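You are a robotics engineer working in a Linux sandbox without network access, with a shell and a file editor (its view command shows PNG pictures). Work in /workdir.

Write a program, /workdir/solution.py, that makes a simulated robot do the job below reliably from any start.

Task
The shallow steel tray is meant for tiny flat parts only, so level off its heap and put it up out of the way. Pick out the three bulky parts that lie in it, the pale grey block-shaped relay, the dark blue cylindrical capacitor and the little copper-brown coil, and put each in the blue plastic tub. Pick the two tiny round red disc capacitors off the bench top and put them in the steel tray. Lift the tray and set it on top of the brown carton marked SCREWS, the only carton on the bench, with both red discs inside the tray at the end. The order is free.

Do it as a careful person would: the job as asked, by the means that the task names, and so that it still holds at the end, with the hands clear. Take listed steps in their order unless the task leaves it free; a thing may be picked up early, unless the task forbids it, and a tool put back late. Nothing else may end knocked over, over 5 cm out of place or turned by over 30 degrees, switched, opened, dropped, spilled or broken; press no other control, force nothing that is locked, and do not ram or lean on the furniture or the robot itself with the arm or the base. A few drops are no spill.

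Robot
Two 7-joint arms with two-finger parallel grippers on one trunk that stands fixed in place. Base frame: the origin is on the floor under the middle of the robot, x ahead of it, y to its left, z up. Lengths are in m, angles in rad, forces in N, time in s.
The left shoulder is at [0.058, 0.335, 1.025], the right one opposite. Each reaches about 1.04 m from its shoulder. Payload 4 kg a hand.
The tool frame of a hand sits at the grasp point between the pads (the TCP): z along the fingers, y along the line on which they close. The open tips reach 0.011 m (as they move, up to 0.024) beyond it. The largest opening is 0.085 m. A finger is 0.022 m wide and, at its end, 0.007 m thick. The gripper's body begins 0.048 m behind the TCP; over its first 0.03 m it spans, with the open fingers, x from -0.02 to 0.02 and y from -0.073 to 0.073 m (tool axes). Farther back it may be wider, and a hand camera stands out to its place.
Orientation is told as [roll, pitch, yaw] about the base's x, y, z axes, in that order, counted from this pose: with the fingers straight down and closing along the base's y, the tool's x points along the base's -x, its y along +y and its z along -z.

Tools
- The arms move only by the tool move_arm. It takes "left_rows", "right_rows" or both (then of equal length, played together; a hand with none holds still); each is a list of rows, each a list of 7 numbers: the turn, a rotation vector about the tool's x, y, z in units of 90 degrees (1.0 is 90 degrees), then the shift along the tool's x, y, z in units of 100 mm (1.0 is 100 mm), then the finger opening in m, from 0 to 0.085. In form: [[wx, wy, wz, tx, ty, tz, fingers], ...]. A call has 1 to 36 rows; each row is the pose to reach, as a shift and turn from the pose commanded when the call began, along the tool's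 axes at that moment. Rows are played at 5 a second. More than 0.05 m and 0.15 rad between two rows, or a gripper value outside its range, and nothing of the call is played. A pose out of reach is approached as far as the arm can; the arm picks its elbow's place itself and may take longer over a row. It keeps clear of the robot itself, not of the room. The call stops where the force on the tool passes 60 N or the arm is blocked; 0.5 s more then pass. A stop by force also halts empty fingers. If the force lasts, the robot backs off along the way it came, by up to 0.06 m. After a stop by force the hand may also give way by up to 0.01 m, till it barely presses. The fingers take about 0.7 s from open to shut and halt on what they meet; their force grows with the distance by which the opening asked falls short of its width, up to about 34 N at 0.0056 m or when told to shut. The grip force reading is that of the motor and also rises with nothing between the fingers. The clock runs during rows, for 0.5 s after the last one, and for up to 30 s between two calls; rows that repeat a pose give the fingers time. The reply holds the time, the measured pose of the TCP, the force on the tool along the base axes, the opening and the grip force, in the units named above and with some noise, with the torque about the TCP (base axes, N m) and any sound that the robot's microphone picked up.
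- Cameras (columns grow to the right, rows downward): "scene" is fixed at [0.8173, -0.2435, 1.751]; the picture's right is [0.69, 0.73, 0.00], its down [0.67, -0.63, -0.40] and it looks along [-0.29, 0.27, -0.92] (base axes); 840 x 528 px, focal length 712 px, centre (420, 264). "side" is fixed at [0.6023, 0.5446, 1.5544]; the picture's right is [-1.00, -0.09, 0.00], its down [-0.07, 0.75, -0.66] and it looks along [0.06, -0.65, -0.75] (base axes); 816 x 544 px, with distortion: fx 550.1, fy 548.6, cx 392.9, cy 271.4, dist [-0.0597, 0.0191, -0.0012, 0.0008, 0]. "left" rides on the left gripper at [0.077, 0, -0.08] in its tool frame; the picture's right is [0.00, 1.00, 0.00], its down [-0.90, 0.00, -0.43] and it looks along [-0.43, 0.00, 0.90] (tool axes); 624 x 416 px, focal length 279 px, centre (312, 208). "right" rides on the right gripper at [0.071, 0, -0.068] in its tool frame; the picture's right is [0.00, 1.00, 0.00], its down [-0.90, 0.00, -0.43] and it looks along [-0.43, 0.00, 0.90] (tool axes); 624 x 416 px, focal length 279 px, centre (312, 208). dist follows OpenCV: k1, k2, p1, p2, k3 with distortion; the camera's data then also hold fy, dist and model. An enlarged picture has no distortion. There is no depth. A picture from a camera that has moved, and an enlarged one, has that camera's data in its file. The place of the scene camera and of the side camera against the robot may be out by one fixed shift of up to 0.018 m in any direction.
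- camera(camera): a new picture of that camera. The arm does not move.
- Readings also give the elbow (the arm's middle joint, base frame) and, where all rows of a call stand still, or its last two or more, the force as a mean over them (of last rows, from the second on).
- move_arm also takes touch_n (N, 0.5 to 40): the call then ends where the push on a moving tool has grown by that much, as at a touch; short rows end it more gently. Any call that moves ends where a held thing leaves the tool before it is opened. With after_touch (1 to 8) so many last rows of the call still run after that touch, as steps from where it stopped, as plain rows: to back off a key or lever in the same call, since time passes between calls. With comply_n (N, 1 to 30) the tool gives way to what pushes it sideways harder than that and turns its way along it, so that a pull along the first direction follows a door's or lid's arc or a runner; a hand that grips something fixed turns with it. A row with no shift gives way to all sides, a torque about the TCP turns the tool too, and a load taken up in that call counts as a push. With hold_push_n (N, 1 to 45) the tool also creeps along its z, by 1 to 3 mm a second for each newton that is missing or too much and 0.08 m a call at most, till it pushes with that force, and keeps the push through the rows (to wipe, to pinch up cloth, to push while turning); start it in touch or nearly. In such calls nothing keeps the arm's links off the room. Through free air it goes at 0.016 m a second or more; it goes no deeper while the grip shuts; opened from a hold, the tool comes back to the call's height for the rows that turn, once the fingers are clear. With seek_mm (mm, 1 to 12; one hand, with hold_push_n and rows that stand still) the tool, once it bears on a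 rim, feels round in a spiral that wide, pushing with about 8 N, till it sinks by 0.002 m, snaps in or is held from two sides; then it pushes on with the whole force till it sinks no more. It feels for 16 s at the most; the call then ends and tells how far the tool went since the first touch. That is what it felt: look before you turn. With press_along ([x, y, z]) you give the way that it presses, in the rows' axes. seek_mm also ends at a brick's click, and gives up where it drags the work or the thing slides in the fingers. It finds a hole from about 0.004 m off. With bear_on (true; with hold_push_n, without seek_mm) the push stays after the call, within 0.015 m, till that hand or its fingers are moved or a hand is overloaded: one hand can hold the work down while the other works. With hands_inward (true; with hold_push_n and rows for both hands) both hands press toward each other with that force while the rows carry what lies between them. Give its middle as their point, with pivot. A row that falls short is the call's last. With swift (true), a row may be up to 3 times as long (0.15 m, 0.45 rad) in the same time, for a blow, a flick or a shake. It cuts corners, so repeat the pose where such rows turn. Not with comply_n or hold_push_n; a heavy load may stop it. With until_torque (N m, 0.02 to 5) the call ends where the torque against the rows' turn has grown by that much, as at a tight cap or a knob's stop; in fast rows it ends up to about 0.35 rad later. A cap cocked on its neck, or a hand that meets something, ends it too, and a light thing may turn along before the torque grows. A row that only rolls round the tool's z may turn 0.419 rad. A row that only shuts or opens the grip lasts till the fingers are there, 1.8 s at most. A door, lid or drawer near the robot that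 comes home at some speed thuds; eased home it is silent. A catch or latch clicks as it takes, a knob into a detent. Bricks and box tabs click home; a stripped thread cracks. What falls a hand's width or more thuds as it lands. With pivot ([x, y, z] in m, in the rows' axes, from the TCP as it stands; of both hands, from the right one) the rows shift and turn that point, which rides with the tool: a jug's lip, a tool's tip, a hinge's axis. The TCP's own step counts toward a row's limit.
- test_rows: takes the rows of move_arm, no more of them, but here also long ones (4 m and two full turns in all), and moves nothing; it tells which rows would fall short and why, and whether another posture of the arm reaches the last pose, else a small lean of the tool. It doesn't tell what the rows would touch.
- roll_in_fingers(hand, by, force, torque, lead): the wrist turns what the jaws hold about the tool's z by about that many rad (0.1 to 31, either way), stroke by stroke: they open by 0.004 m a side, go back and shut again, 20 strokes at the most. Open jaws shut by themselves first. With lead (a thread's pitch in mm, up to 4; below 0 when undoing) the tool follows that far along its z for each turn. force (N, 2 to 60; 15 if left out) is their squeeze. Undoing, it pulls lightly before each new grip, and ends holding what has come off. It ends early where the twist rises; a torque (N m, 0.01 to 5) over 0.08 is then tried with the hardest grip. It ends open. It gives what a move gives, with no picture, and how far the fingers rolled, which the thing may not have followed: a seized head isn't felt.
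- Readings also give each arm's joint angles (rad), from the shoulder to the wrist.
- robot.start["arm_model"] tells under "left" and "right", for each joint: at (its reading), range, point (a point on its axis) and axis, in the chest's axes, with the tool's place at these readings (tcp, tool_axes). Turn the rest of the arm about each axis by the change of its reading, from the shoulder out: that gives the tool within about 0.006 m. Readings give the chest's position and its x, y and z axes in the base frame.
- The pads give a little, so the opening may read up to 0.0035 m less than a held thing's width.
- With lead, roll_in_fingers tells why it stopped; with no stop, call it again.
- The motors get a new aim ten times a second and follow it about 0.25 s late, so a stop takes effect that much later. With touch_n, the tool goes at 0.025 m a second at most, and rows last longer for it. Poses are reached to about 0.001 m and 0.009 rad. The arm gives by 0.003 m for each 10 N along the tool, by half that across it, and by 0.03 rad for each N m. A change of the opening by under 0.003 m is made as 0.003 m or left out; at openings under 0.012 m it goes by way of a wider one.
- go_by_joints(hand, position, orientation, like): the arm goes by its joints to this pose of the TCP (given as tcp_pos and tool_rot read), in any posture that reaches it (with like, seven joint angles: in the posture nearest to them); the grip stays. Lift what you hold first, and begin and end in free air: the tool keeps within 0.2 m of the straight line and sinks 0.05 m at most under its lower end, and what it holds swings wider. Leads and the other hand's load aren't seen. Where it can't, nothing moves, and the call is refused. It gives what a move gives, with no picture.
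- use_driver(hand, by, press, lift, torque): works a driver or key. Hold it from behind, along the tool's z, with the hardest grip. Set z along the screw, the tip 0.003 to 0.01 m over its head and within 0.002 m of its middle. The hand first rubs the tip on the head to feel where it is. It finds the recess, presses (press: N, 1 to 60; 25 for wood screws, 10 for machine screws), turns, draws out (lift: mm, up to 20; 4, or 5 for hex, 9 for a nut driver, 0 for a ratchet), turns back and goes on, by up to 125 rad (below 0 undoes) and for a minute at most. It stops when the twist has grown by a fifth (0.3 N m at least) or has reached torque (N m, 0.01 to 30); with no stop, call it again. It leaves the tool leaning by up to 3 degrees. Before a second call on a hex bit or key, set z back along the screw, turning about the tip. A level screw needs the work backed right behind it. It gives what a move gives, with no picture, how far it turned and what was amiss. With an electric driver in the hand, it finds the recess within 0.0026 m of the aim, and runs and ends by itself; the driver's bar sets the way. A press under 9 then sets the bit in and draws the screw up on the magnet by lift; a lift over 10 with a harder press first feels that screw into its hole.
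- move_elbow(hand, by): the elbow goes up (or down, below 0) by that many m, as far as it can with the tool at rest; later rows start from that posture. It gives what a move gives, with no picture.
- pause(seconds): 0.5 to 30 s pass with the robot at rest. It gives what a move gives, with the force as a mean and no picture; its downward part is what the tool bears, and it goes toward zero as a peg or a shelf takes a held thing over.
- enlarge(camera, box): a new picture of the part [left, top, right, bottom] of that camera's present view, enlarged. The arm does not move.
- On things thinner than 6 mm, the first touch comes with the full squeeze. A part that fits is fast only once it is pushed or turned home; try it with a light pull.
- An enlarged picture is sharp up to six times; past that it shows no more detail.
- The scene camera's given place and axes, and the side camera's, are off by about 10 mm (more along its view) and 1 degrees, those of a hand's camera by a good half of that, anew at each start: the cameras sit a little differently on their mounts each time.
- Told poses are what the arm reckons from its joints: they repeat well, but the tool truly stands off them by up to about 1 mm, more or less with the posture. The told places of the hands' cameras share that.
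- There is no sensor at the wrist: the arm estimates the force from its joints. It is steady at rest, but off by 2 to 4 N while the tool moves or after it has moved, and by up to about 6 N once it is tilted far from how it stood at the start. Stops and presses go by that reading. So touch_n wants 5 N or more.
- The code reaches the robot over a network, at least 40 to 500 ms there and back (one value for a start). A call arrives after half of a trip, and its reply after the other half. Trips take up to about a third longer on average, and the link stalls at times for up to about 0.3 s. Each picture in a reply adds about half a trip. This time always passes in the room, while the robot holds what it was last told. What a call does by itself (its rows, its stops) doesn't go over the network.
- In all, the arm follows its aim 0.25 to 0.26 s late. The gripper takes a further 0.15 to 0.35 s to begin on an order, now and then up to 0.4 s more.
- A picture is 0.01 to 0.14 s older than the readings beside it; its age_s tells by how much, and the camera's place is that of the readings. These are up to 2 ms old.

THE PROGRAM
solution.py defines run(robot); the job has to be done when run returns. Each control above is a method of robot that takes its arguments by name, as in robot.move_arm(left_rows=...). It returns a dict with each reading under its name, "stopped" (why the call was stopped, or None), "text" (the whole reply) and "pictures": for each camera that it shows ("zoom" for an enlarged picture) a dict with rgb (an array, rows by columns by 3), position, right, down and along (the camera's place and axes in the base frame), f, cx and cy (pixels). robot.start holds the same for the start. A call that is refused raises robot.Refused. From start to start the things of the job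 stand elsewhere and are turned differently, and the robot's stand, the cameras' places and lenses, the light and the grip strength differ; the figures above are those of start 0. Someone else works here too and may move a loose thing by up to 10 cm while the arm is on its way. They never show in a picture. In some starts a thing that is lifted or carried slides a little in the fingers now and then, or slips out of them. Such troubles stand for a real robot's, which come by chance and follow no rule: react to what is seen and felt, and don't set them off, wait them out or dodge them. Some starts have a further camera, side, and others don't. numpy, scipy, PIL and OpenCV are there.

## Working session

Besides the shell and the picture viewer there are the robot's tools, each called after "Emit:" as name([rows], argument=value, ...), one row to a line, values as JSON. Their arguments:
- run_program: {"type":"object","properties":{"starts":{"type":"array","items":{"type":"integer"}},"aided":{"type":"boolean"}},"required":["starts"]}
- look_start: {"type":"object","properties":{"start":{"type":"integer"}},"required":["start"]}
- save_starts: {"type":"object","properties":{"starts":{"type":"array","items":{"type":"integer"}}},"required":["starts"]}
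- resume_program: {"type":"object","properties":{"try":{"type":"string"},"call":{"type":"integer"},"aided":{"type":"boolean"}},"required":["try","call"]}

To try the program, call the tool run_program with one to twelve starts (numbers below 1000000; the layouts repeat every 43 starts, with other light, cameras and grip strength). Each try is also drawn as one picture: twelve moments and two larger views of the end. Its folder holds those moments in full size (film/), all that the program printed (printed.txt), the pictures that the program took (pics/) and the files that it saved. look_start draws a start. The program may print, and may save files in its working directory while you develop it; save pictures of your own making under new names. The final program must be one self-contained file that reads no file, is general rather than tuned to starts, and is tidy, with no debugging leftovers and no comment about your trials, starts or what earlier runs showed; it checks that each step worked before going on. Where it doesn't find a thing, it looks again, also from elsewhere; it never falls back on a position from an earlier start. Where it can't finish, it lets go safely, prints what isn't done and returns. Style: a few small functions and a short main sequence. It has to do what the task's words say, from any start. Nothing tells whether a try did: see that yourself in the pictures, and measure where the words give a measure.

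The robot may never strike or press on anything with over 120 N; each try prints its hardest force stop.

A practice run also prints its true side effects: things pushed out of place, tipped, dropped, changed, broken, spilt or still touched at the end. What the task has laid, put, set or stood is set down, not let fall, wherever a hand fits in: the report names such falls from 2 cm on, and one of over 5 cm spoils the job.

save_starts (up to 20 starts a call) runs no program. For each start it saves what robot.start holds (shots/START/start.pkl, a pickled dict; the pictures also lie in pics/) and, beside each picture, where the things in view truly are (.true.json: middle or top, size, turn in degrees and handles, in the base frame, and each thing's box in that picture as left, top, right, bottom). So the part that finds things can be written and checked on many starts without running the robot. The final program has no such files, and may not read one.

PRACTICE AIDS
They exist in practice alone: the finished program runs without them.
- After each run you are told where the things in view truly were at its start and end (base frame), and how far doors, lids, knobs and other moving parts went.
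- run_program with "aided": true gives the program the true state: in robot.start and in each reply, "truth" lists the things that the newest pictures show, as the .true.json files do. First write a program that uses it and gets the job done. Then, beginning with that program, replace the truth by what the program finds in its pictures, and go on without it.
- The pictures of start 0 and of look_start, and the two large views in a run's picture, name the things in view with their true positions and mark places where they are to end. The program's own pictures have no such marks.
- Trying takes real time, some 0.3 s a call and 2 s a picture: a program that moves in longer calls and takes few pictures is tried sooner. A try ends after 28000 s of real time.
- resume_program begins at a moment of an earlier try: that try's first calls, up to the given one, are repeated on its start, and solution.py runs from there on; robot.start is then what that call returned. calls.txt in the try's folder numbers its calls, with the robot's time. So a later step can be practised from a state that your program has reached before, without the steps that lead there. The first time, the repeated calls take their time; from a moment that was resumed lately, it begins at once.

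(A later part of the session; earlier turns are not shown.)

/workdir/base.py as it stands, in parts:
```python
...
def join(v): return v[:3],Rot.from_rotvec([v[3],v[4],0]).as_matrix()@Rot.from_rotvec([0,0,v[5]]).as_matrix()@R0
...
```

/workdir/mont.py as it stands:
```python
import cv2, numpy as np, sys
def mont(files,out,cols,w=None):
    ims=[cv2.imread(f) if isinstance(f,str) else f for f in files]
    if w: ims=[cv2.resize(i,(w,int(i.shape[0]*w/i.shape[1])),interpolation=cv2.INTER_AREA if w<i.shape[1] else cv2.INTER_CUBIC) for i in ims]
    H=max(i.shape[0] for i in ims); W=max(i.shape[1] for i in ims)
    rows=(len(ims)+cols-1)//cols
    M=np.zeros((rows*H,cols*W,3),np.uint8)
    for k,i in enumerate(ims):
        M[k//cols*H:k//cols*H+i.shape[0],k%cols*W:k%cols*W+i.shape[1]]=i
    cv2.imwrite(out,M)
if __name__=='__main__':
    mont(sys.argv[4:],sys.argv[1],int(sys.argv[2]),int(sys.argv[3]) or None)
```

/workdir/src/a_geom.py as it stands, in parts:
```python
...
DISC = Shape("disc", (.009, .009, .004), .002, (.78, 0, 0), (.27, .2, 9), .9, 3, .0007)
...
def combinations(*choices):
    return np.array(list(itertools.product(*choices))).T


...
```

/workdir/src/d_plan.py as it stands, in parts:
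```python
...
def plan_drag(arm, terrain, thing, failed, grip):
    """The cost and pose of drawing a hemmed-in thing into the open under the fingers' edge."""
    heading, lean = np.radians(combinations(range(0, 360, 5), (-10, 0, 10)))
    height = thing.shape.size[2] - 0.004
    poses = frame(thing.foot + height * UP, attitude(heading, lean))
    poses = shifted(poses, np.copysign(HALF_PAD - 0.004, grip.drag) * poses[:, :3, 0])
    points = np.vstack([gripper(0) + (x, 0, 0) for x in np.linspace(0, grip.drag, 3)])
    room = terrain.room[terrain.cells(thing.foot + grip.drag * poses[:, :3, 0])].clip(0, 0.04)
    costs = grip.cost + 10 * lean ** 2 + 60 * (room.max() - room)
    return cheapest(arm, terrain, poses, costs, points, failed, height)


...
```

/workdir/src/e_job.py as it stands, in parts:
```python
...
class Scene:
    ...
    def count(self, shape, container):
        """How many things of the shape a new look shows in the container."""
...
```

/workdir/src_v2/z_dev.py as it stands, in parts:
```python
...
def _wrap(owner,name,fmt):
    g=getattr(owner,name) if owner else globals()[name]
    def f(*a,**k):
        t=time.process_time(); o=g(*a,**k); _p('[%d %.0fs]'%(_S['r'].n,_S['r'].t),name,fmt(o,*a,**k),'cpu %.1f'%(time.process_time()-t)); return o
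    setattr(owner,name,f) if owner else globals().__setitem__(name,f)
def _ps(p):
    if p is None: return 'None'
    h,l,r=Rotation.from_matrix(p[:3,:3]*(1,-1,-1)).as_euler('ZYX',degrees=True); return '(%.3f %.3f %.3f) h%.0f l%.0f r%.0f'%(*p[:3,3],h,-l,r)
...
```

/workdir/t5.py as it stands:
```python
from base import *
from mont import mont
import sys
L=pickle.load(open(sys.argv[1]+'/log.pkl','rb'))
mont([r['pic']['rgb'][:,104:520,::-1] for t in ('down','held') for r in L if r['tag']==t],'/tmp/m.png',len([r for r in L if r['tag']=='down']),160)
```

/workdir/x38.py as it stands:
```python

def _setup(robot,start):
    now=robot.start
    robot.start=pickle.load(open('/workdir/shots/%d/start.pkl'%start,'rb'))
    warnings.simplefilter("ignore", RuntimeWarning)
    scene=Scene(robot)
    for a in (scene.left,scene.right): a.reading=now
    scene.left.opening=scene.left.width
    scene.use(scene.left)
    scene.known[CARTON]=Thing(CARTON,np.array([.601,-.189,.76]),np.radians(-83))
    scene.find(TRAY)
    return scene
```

```bash
cd /workdir && cat build.sh; ls src; echo; cat dev.py | head -120; sed -n 180,235p runs/056_start1035/calls.txt | tr '\n' ';'
```

```text
#!/bin/bash
cd /workdir; if [ "$1" = final ]; then cat src/[a-e]_*.py > solution.py; else cat src/[a-e]_*.py src/z_dev.py > solution.py; fi; python3 -m py_compile solution.py && wc -l solution.py
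a_geom.py
b_vision.py
c_arm.py
d_plan.py
e_job.py
z_dev.py

from base import *
from mont import mont
import glob
def load(s):
    L=pickle.load(open(f'runs/010_start{s}/log.pkl','rb')); X={r['cam']:r['x'] for r in L if 'x' in r}
    for r in L: r['c']=fixed(r,X[r['cam']]); r['H']=X[r['cam']][6]
    return L
S=[3,5,8,12,20,26,30,33]
180 310.2 s enlarge;181 312.2 s move_arm;182 312.4 s enlarge;183 314.1 s move_arm;184 319.0 s move_arm;185 320.6 s move_arm;186 323.5 s move_arm;187 326.0 s move_arm;188 328.7 s move_arm;189 330.0 s move_arm;190 331.2 s move_arm;191 336.2 s move_arm;192 337.4 s move_arm;193 337.6 s enlarge;194 339.7 s move_arm;195 339.9 s enlarge;196 341.9 s move_arm;197 342.1 s enlarge;198 343.9 s move_arm;199 347.6 s move_arm;200 349.1 s move_arm;201 352.0 s move_arm;202 354.4 s move_arm;203 357.1 s move_arm;204 358.4 s move_arm;205 359.8 s move_arm;206 363.4 s move_arm;207 364.7 s move_arm;208 364.9 s enlarge;209 366.9 s move_arm;210 367.1 s enlarge;211 369.1 s move_arm;212 369.4 s enlarge;213 371.1 s move_arm;214 375.6 s move_arm;215 377.1 s move_arm;216 380.0 s move_arm;217 382.2 s move_arm;218 384.9 s move_arm;219 386.4 s move_arm;220 387.7 s move_arm;221 392.2 s move_arm;222 393.5 s move_arm;223 393.7 s enlarge;224 395.7 s move_arm;225 395.9 s enlarge;226 397.9 s move_arm;227 398.1 s enlarge;228 399.8 s move_arm;229 403.1 s move_arm;230 404.6 s move_arm;231 407.5 s move_arm;232 409.9 s move_arm;233 412.6 s move_arm;234 413.9 s move_arm;235 415.2 s move_arm;
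```

```bash
cd /workdir; cp -r src src_v3; cat src/z_dev.py; cat show.sh; cat dl.sh
```

```text
# ======== development hooks
import pickle, time, traceback
_LOG={'views':[],'locate':[]}; _f=open('dev.txt','w'); _S={}
def _p(*a):
    print(*a,file=_f,flush=True)
NAMES={TRAY:'parts tray',TUB:'blue parts tub',CARTON:'spares box',RELAY:'relay',COIL:'choke coil',CAPACITOR:'capacitor',DISC:'disc capacitor'}
def _true(T,shape):
    o=[]
    for t in T:
        if t['name']==NAMES[shape] and (shape is not DISC or t['size'][0]>.0165):
            a=np.radians(t['yaw']); k={COIL:.004,CAPACITOR:.004,DISC:-.004}.get(shape,0)
            o.append((np.array(t['centre'])+k*np.array([np.cos(a),np.sin(a),0]),a+(np.pi/2 if shape in(CARTON,RELAY) else 0)))
    return o
def _err(f,T):
    s='%s %.2f @(%.3f %.3f %.3f %.0f)'%(f.shape.name,f.score,*f.foot,np.degrees(f.yaw)); o=_true(T,f.shape)
    if o:
        c,a=min(o,key=lambda o:np.linalg.norm(o[0][:2]-f.foot[:2]))
        s+=' err(%.1f %.1f %.0f)'%(*(f.foot-c)[:2]*1000,np.degrees(wrap(f.yaw-a,np.pi)))
    return s
class _R:
    def __init__(s,r): s.r=r; s.start=r.start; s.Refused=r.Refused; s.n=0; s.t=0; s.truth=[]; s.j={}
    def __getattr__(s,k):
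        def f(**kw):
            o=getattr(s.r,k)(**kw); s.n+=1; s.t=o.get('time_s',s.t); s.truth=o.get('truth',[])
            if k=='go_by_joints': _p('      !! BYJ',s.n,o['time_s'])
            if k=='move_arm':
                for h in('left','right'):
                    J=o[h+'_joint angles']; s.j[h]=max(s.j.get(h,0),abs(J[0]))
                    if h+'_rows' in kw and (abs(J[0])>1.9 or J[1]<0): _p('      JJ',s.n,h,J,o[h+'_tcp_pos'],o[h+'_tool_rot'])
                x=[l[:110] for l in o['text'].split('\n') if not l.startswith(('left_','right_','chest','time_s','left joints','right joints')) and 'changed by as much' not in l and l.strip()]
                if x: _p('      !!',s.n,x)
            return o
        return f
_look=Arm.look
def _look2(self,*a,**k):
    v=_look(self,*a,**k); v.id=len(_LOG['views']); v.truth=_S['r'].truth; v.side=self.side
    _LOG['views'].append(dict(png=cv2.imencode('.png',v.rgb)[1],focal=v.focal,centre=v.centre,head=v.head,told=v.told,hidden=v.hidden,truth=v.truth,side=v.side,call=_S['r'].n)); return v
Arm.look=_look2
_locate=locate
def locate(views,shape,centre,radius,allowed=anywhere,sure=1.0):
    f=_locate(views,shape,centre,radius,allowed,-9); ok=f.score>sure*shape.least_score
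    _LOG['locate'].append(([v.id for v in views],shape.name,centre,radius,sure,f.foot,f.yaw,f.score))
    _p('    v%d+%d r%.2f'%(views[0].id,len(views),radius),'  ' if ok else 'no',_err(f,[t for v in views for t in v.truth])); return f if ok else None
def _wrap(owner,name,fmt):
    g=getattr(owner,name) if owner else globals()[name]
    def f(*a,**k):
        t=time.process_time(); o=g(*a,**k); _p('[%d %.0fs]'%(_S['r'].n,_S['r'].t),name,fmt(o,*a,**k),'cpu %.1f'%(time.process_time()-t)); return o
    setattr(owner,name,f) if owner else globals().__setitem__(name,f)
def _ps(p):
    if p is None: return 'None'
    h,l,r=Rotation.from_matrix(p[:3,:3]*(1,-1,-1)).as_euler('ZYX',degrees=True); return '(%.3f %.3f %.3f) h%.0f l%.0f r%.0f'%(*p[:3,3],h,-l,r)
_wrap(None,'fit_mount',lambda o,*a:o and (np.round(o[0]*1000,1).tolist(),len(o[1]),round(float(o[1][0,2]),4)))
_ch=cheapest
def cheapest(*a):
    o=_ch(*a); _S['c']=o[0]; _S['m']=min(_S.get('m',99),o[0]); return o
_wrap(None,'plan_pick',lambda o,*a:'%s cost %.2f %s w%.4f+%.4f spot %s'%(a[2].shape.name,_S.pop('m'),_ps(o[0]),o[1].width,o[1].slack,o[1].spot))
_wrap(None,'plan_put',lambda o,*a:'cost %.2f %s'%(_S.pop('m'),_ps(o)))
_wrap(None,'is_round',lambda o,*a:o or 'no')
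_wrap(None,'lead_heading',lambda o,v,d:_err(replace(d,yaw=o),[t for w in v for t in w.truth]))
_wrap(Arm,'touch_down',lambda o,s,*a:'%.1f mm F%s'%(o*1000,s.reading[s.side+'_force']))
_wrap(Arm,'set_fingers',lambda o,s,w:'%.4f -> %.4f f%.0f'%(w,s.width,s.reading[s.side+'_grip_force']))
_wrap(None,'pick',lambda o,s,t,*a:t.shape.name+(' HELD %.4f'%s.arm.width if o else ' FAILED'))
_bf=best_fit
def best_fit(*a):
    o=_bf(*a); _S['bf']=_S.get('bf',[])[-1:]+[o.score]; return o
_wrap(None,'confirm',lambda o,arm,t:'%s %s %.2f %.2f'%(t.shape.name,'MOVED' if o is None else np.round((o.foot-t.foot)[:2]*1000,1),*_S['bf']))
_wrap(Arm,'survey',lambda o,*a:'')
_wrap(Scene,'count',lambda o,s,sh,c:'%s in %s: %d'%(sh.name,c.name,o))
_wrap(None,'deliver',lambda o,s,sh,*a:'%s %s ========'%(sh.name,o))
_fl=Arm.forget_load
def _fl2(s):
    if s.load and not s.holds(s.load.grip): _p('      !! LOST',s.load.thing.shape.name,_S['r'].n,_ps(s.pose),s.width)
    _fl(s)
Arm.forget_load=_fl2
_ji=Scene.__init__
def _ji2(s,r): _ji(s,r); _S['job']=s
Scene.__init__=_ji2
_run=run
def run(robot):
    _S['r']=_R(robot); t=time.time()
    try: _run(_S['r'])
    except Exception: _p(traceback.format_exc()); print(traceback.format_exc())
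    j=_S['job']; _LOG['cal']={a.side:(a.calibration,getattr(a,'bench',None)) for a in(j.left,j.right)}
    _p('real',round(time.time()-t),'pics',len(_LOG['views']),'j1',*_S['r'].j.values(),'MB',__import__('resource').getrusage(0).ru_maxrss//1024); pickle.dump(_LOG,open('log.pkl','wb'))
cut -c1-170 $1/printed.txt | sed 's/^left \[[^ ]* *[^ ]* */[/; s/err.*F \[.*\] w/w/; s/ t [0-9.]* *$//' | grep -v '^ *$' | awk '/^==/{printf "\n"} {printf "%s | ", $0}'; python3 t5.py $1
#!/bin/bash
# disc log of a run
awk '/deliver capacitor/{f=1} f' /workdir/runs/$1/dev.txt | grep -E 'lead_heading|plan_pick disc|touch_down|set_fingers 0.00[0-9]|set_fingers 0.0120|LOST|pick disc|confirm disc|!! [0-9]+ ..(left|right)' | sed -E 's/ cpu .*//; s/^\[([0-9]+) [0-9]+s\]/\1/; s/lead_heading disc //; s/[0-9]+ plan_pick disc cost/|/; s/[0-9]+ touch_down/| T/; s/[0-9]+ set_fingers/|/; s/[0-9]+ confirm disc (.*) [0-9.]+ [0-9.]+/| \1/; s/[0-9]+ pick disc/|/; s/ +!! LOST disc [0-9]+ .*\) .* /| LOST /; s/ r-?0 / /; s/ mm F\[.*, .*, (.*)\]/ F\1/; s/0\.0/./g; s/ 0\.76[0-9]//; s/ 0\.759//; s/spot \((.*), 0\)/s\1/' | awk '/@/{printf "\n"} {printf "%s ",$0} END{print ""}' | cut -c1-230
```

```bash
cd /workdir && python - <<'E'
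import glob, json, cv2, os
from mont import mont
ims=[]
for n in (210,227,243,259,276,292,308,324,340,356,372,388):
    im=cv2.imread(f'runs/056_start1035/pics/{n}_zoom.png'); h,w=im.shape[:2]
    c=im[h//2-90:h//2+110,w//2-110:w//2+110]
    c=cv2.resize(c,None,fx=1.5,fy=1.5,interpolation=cv2.INTER_CUBIC)
    cv2.putText(c,str(n),(3,14),0,0.5,(0,255,255),1,cv2.LINE_AA); ims.append(c)
mont(ims,'check_1035b.png',4)
E
```

```text
(no output)
```

View /workdir/check_1035b.png

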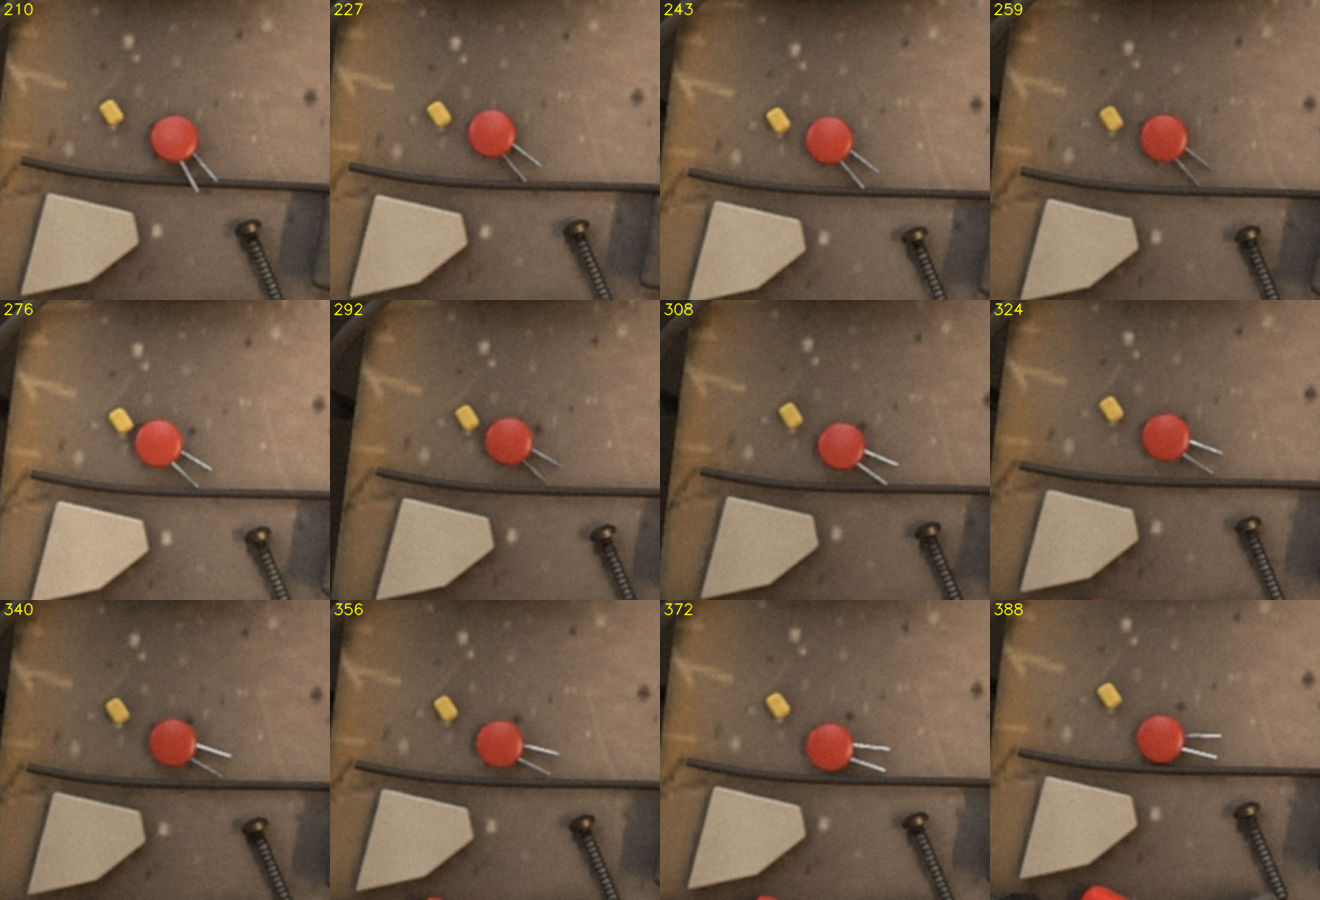

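```bash
cd /workdir && python - <<'E'
import re
s=open('src/z_dev.py').read()
s=s.replace("""_wrap(None,'plan_pick',lambda o,*a:'%s cost %.2f %s w%.4f+%.4f spot %s'%(a[2].shape.name,_S.pop('m'),_ps(o[0]),o[1].width,o[1].slack,o[1].spot))""",
"""_wrap(None,'plan_pick',lambda o,*a:'%s cost %.2f %s w%.4f+%.4f spot %s drag %s all %s'%(a[2].shape.name,_S.pop('m'),_ps(o[0]),o[1].width,o[1].slack,o[1].spot,o[1].drag,' '.join('%.1f'%c for c in _S.pop('all'))))""")
s=s.replace("_S['m']=min(_S.get('m',99),o[0]); return o","_S['m']=min(_S.get('m',99),o[0]); _S.setdefault('all',[]).append(o[0]); return o")
s=s.replace("""'cost %.2f %s'%(_S.pop('m'),_ps(o)))""","""'cost %.2f %s'%(_S.pop('m'),_S.pop('all') and _ps(o)))""")
open('src/z_dev.py','w').write(s)
E
./build.sh
```

```text
1149 solution.py
```

Emit:
run_program(starts=[1035], aided=true)

```text
start 1035: the program ran to its end; ended at 506 s after 289 calls; force stops 0; side effects: none; picture: runs/057_start1035/film.png
truly, at the start (base frame, m): relay middle [0.72, -0.01, 0.775], turned 180.0 degrees; blue parts tub middle [0.708, -0.122, 0.78], turned -176.0 degrees; capacitor middle [0.642, -0.006, 0.771], turned -90.0 degrees; choke coil middle [0.684, -0.012, 0.77], turned 180.0 degrees; disc capacitor middle [0.67, 0.409, 0.763], turned -139.0 degrees; parts tray middle [0.68, -0.01, 0.77], turned 175.0 degrees; disc capacitor middle [0.714, 0.32, 0.762], turned -70.0 degrees; spares box middle [0.701, -0.262, 0.805], turned -87.0 degrees; iron rest middle [0.565, 0.12, 0.782], turned -92.0 degrees; far socket switch middle [0.523, 0.345, 0.798], turned to -10.0 degrees (shut -10.0, open 10.0); black plug adapter middle [0.514, 0.401, 0.812], turned -120.0 degrees; heat sink middle [0.574, 0.284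, 0.775], turned -130.0 degrees; middle socket switch middle [0.546, 0.383, 0.798], turned to -10.0 degrees (shut -10.0, open 10.0); extension board middle [0.529, 0.392, 0.778], turned -120.0 degrees; orange iron plug middle [0.54, 0.434, 0.808], turned -120.0 degrees; AV line tester middle [0.68, 0.15, 0.777], turned -176.0 degrees
truly, at the end (base frame, m): relay middle [0.732, -0.112, 0.775], turned -105.0 degrees; blue parts tub middle [0.709, -0.121, 0.78], turned -176.0 degrees; capacitor middle [0.698, -0.124, 0.771], turned -116.0 degrees; choke coil middle [0.68, -0.113, 0.77], turned -95.0 degrees; disc capacitor middle [0.728, -0.26, 0.856], turned 166.0 degrees; parts tray middle [0.704, -0.263, 0.86], turned -177.0 degrees; disc capacitor middle [0.705, -0.264, 0.856], turned -22.0 degrees; spares box middle [0.701, -0.262, 0.805], turned -87.0 degrees; black plug adapter middle [0.514, 0.401, 0.812], turned -120.0 degrees; orange iron plug middle [0.54, 0.434, 0.808], turned -120.0 degrees; near socket switch middle [0.567, 0.419, 0.798], turned to -10.0 degrees (shut -10.0, open 10.0); middle socket switch middle [0.546, 0.383, 0.798], turned to -10.0 degrees (shut -10.0, open 10.0); far socket switch middle [0.523, 0.345, 0.798], turned to -10.0 degrees (shut -10.0, open 10.0); extension board middle [0.529, 0.392, 0.778], turned -120.0 degrees; soldering iron middle [0.571, 0.349, 0.773], turned -123.0 degrees; silver capacitor middle [0.629, 0.388, 0.767], turned -150.0 degrees
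truly, parts that move: far socket switch turns from -10 (shut) to 10 (open) degrees: -10 at the start, -10 to -10 on the way, -10 at the end; middle socket switch turns from -10 (shut) to 10 (open) degrees: -10 at the start, -10 to -10 on the way, -10 at the end; near socket switch turns from -10 (shut) to 10 (open) degrees: -10 at the start, -10 to -10 on the way, -10 at the end; sprung battery contact slides from 0 (shut) to 4 (open) mm: -0 at the start, -0 to -0 on the way, -0 at the end; black test button slides from 0 (shut) to 1 (open) mm: -0 at the start, -0 to -0 on the way, -0 at the end; tester switch turns from -10 (shut) to 10 (open) degrees: -10 at the start, -10 to -10 on the way, -10 at the end; mains switch turns from -10 (shut) to 10 (open) degrees: 10 at the start, 10 to 10 on the way, 10 at the end; red slider slides from 0 (shut) to 12 (open) mm: -0 at the start, -0 to -0 on the way, -0 at the end
All done.
```

```bash
cd /workdir && awk '/deliver capacitor/{f=1} f' runs/057_start1035/dev.txt | grep -E 'lead_heading|plan_pick disc|touch_down|set_fingers 0.00[0-9]|LOST|pick disc|confirm disc|!! ' | sed -E 's/ cpu .*//' | cut -c1-230
```

```text
[140 248s] lead_heading disc 1.35 @(0.711 0.324 0.762 294) err(-1.6 0.5 4)
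[140 248s] plan_pick disc cost 0.26 (0.712 0.320 0.788) h-56 l30 r-0 w0.0090+0.0065 spot (0.007, 0) drag 0.0 all 1.5 1.5 0.3 0.4 0.8 0.3 0.3 0.7 0.3 0.4 0.6 0.6 0.7 1.2 1.4
[144 254s] confirm disc [ 1. -1.] 1.43 1.36
[146 260s] touch_down -1.6 mm F[-0.6, 0.0, 1.6]
[148 263s] set_fingers 0.0055 -> 0.0080 f15
[149 265s] pick disc HELD 0.0080
[153 276s] touch_down 0.5 mm F[0.9, -1.1, 1.7]
[182 312s] lead_heading disc 1.17 @(0.672 0.411 0.762 222) err(-1.3 -0.4 1)
[182 312s] plan_pick disc cost 2.50 (0.678 0.401 0.792) h120 l10 r-0 w0.0000+0.0000 spot (0, 0) drag -0.025 all 2.5 2.5 4.8 5.0 3.7 4.7 4.9 4.4 4.8 5.0 4.2 4.1 4.3 5.7 4.7
[187 326s] touch_down -5.1 mm F[2.5, -1.6, 2.6]
[189 330s] pick disc FAILED
[197 342s] lead_heading disc 1.22 @(0.672 0.415 0.762 234) err(-1.7 0.3 2)
[197 342s] plan_pick disc cost 2.53 (0.677 0.403 0.792) h-65 l-10 r-0 w0.0000+0.0000 spot (0, 0) drag 0.025 all 3.2 2.5 4.8 5.0 3.3 4.7 4.9 4.0 4.8 5.0 4.9 5.0 3.5 5.7 5.9
[202 355s] touch_down -4.8 mm F[0.1, -2.2, 3.4]
[204 359s] pick disc FAILED
[212 370s] lead_heading disc 1.27 @(0.671 0.415 0.762 238) err(-0.8 0.2 3)
[212 370s] plan_pick disc cost 3.08 (0.674 0.408 0.786) h110 l-0 r0 w0.0000+0.0000 spot (0, 0) drag -0.025 all 3.1 3.2 4.7 4.9 4.1 4.6 4.8 4.7 4.7 4.9 4.8 5.0 3.5 5.7 5.9
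[217 383s] touch_down 2.2 mm F[1.2, -1.2, -0.6]
[219 387s] pick disc FAILED
[227 398s] lead_heading disc 1.25 @(0.680 0.394 0.762 240) err(-1.7 0.1 7)
[227 398s] plan_pick disc cost 0.63 (0.681 0.396 0.788) h50 l17 r-0 w0.0090+0.0065 spot (0.0005, 0) drag 0.0 all 2.6 2.5 3.1 2.5 1.1 4.7 3.0 1.0 4.8 4.9 1.4 0.6 0.7 2.4 2.3
[231 404s] confirm disc [1.  0.2] 1.40 1.33
[233 410s] touch_down -1.5 mm F[-0.5, -1.8, 0.9]
[235 414s] set_fingers 0.0075 -> 0.0091 f3
[236 416s] pick disc HELD 0.0091
[240 429s] touch_down -1.6 mm F[0.0, -0.2, 1.8]
[264 466s] touch_down -0.1 mm F[-0.4, -1.5, 1.6]
[266 469s] set_fingers 0.0000 -> 0.0029 f17
[271 482s] touch_down -0.7 mm F[-1.8, 1.2, 5.4]
```

```bash
cd /workdir && grep -n -A16 "^def plan_drag" src_v2/d_plan.py; grep -n "DRAGS" src_v2/*.py; grep -n -A8 "def drag" src_v2/c_arm.py; cat x40.py | head -70; ls runs | tail -50 | tr '\n' ' '; df -h /workdir | tail -1
```

```text
127:def plan_drag(arm, terrain, thing, failed, grip):
128-    """The cost and pose of drawing a hemmed-in thing into the open under the fingers' edge."""
129-    poses = frame(thing.foot, attitude(np.radians(range(0, 360, 5))))
130-    poses = shifted(poses, np.copysign(HALF_PAD - 0.004, grip.drag) * poses[:, :3, 0])
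131-    points = np.vstack([gripper(0) + (x, 0, 0) for x in np.linspace(0, grip.drag, 3)])
132-    return cheapest(arm, terrain, poses, np.full(len(poses), grip.cost), points, failed)
133-
134-
135-def plan_pick(arm, terrain, thing, failed, least_lean=0.0):
136-    """The pose and grip of the clearest way to take the thing, or else to free it."""
137-    plans = [(*plan_drag(arm, terrain, thing, failed, grip), grip)
138-             for grip in DRAGS.get(thing.shape, [])]
139-    for grip in GRIPS[thing.shape]:
140-        flip, skew, lean, roll = grip.tilts()
141-        poses = frame(apply(thing.pose, np.r_[grip.spot, thing.shape.bite]),
142-                      attitude(thing.yaw + grip.heading + flip + skew, lean, roll))
143-        from_corner = np.minimum(thing.shape.bite / 2 / np.sin(abs(lean) + 1e-6), HALF_PAD)
src_v2/d_plan.py:47:DRAGS = {DISC: [Grip((0, 0), 0, 0, 0, cost=1.5, drag=distance) for distance in (-.025, .025)]}
src_v2/d_plan.py:138:             for grip in DRAGS.get(thing.shape, [])]
126:    def drag(self, pose, distance):
127-        """Rest the shut fingers on a disc and draw it along the tool's x; not if they meet more."""
128-        if self.touch_down(pose) < 0.007:
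129-            pressed = shifted(self.pose, -0.002 * UP)
130-            self.go(pressed, shifted(pressed, distance * pose[:3, 0]), step=0.004)
131-        self.go(backed(self.pose, 0.045), step=0.015, rest=0)
132-
133-    def forget_load(self):
134-        if self.load:
def _run(robot):
    scene=_setup(robot,1001); arm=scene.left; rng=np.random.default_rng(1); f=open('lab.txt','w')
    def see():
        arm.look(); o=[t for t in _true(robot.truth,DISC) if t[0][1]>.045]
        return o[0] if o else None
    home=np.array([.655,.078,.76]); arm.travel(arm.viewpoint(home,.2),.06); c,a=see()
    for n in range(40):
        press=rng.choice([.0008,.0015,.0025]); back=rng.choice([.002,.004,.007]); lean=rng.choice([-.12,0,0,.12])
        d=home+(rng.uniform(-.025,.025),0,0)-c
        h=np.arctan2(d[1],d[0]) if np.hypot(*d[:2])>.012 else rng.choice([0,np.pi])+rng.uniform(-.3,.3)
        u=np.array([np.cos(h),np.sin(h),0]); flip=abs(wrap(h))>1.9
        p=frame(np.r_[c[:2],arm.bench+.0045]+(HALF_PAD-back)*u,attitude(h+np.pi*flip,lean*(1-2*flip))); p=backed(p,tip(0))
        arm.travel(backed(p,.04),.06,0.0); T=arm.touch_down(p); q=shifted(arm.pose,-press*UP)
        arm.go(q,shifted(q,.025*u),shifted(q,.025*u+.006*UP),step=.004); arm.go(shifted(arm.pose,.06*UP))
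        arm.travel(arm.viewpoint(c+.012*u,.2),.06); s=see()
        if s is None: print('lost',file=f,flush=True); break
        m=s[0]-c
        print(n,'press %.1f back %.0f lean %.2f rel %4.0f T %.1f -> along %.0f side %.0f turn %.0f z %.3f'%(press*1e3,back*1e3,lean,np.degrees(wrap(h-a)),T*1e3,m@u*1e3,np.cross(u,m)[2]*1e3,np.degrees(wrap(s[1]-a)),s[0][2]),file=f,flush=True)
        c,a=s
    print(' '*2500)
044_start801 044_start803 044_start821 044_start835 045_start1012 045_start1013 045_start1014 045_start1015 045_start1016 045_start1017 045_start1018 045_start1019 045_start1020 045_start1021 045_start1022 045_start1023 047_start1017 048_start1017 049_start12 049_start3 049_start5 049_start8 050_start12 050_start3 050_start5 050_start8 051_start12 051_start3 051_start5 051_start8 052_start3 053_start5 054_start46 054_start48 054_start51 054_start55 055_start1001 056_start1024 056_start1025 056_start1026 056_start1027 056_start1028 056_start1029 056_start1030 056_start1031 056_start1032 056_start1033 056_start1034 056_start1035 057_start1035 /dev/vda        252G   15G   67G  18% /
```

```bash
cd /workdir && python - <<'E'
p='src/d_plan.py'; s=open(p).read()
old="""    heading, lean = np.radians(combinations(range(0, 360, 5), (-10, 0, 10)))
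"""
new="""    leans = [0] if thing.shape is DISC else [-10, 0, 10]    # leaning fingers slide over a disc
    heading, lean = np.radians(combinations(range(0, 360, 5), leans))
"""
assert s.count(old)==1
open(p,'w').write(s.replace(old,new))
E
./build.sh; grep -n "_setup" -A16 x38.py | head -40; tail -5 x40.py; diff <(cat src_v3/[a-e]_*.py) <(cat src/[a-e]_*.py)
```

```text
1150 solution.py
2:def _setup(robot,start):
3-    now=robot.start
4-    robot.start=pickle.load(open('/workdir/shots/%d/start.pkl'%start,'rb'))
5-    warnings.simplefilter("ignore", RuntimeWarning)
6-    scene=Scene(robot)
7-    for a in (scene.left,scene.right): a.reading=now
8-    scene.left.opening=scene.left.width
9-    scene.use(scene.left)
10-    scene.known[CARTON]=Thing(CARTON,np.array([.601,-.189,.76]),np.radians(-83))
11-    scene.find(TRAY)
12-    return scene
        if s is None: print('lost',file=f,flush=True); break
        m=s[0]-c
        print(n,'press %.1f back %.0f lean %.2f rel %4.0f T %.1f -> along %.0f side %.0f turn %.0f z %.3f'%(press*1e3,back*1e3,lean,np.degrees(wrap(h-a)),T*1e3,m@u*1e3,np.cross(u,m)[2]*1e3,np.degrees(wrap(s[1]-a)),s[0][2]),file=f,flush=True)
        c,a=s
    print(' '*2500)
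774c774,775
<     heading, lean = np.radians(combinations(range(0, 360, 5), (-10, 0, 10)))
---
>     leans = [0] if thing.shape is DISC else [-10, 0, 10]    # leaning fingers slide over a disc
>     heading, lean = np.radians(combinations(range(0, 360, 5), leans))
```

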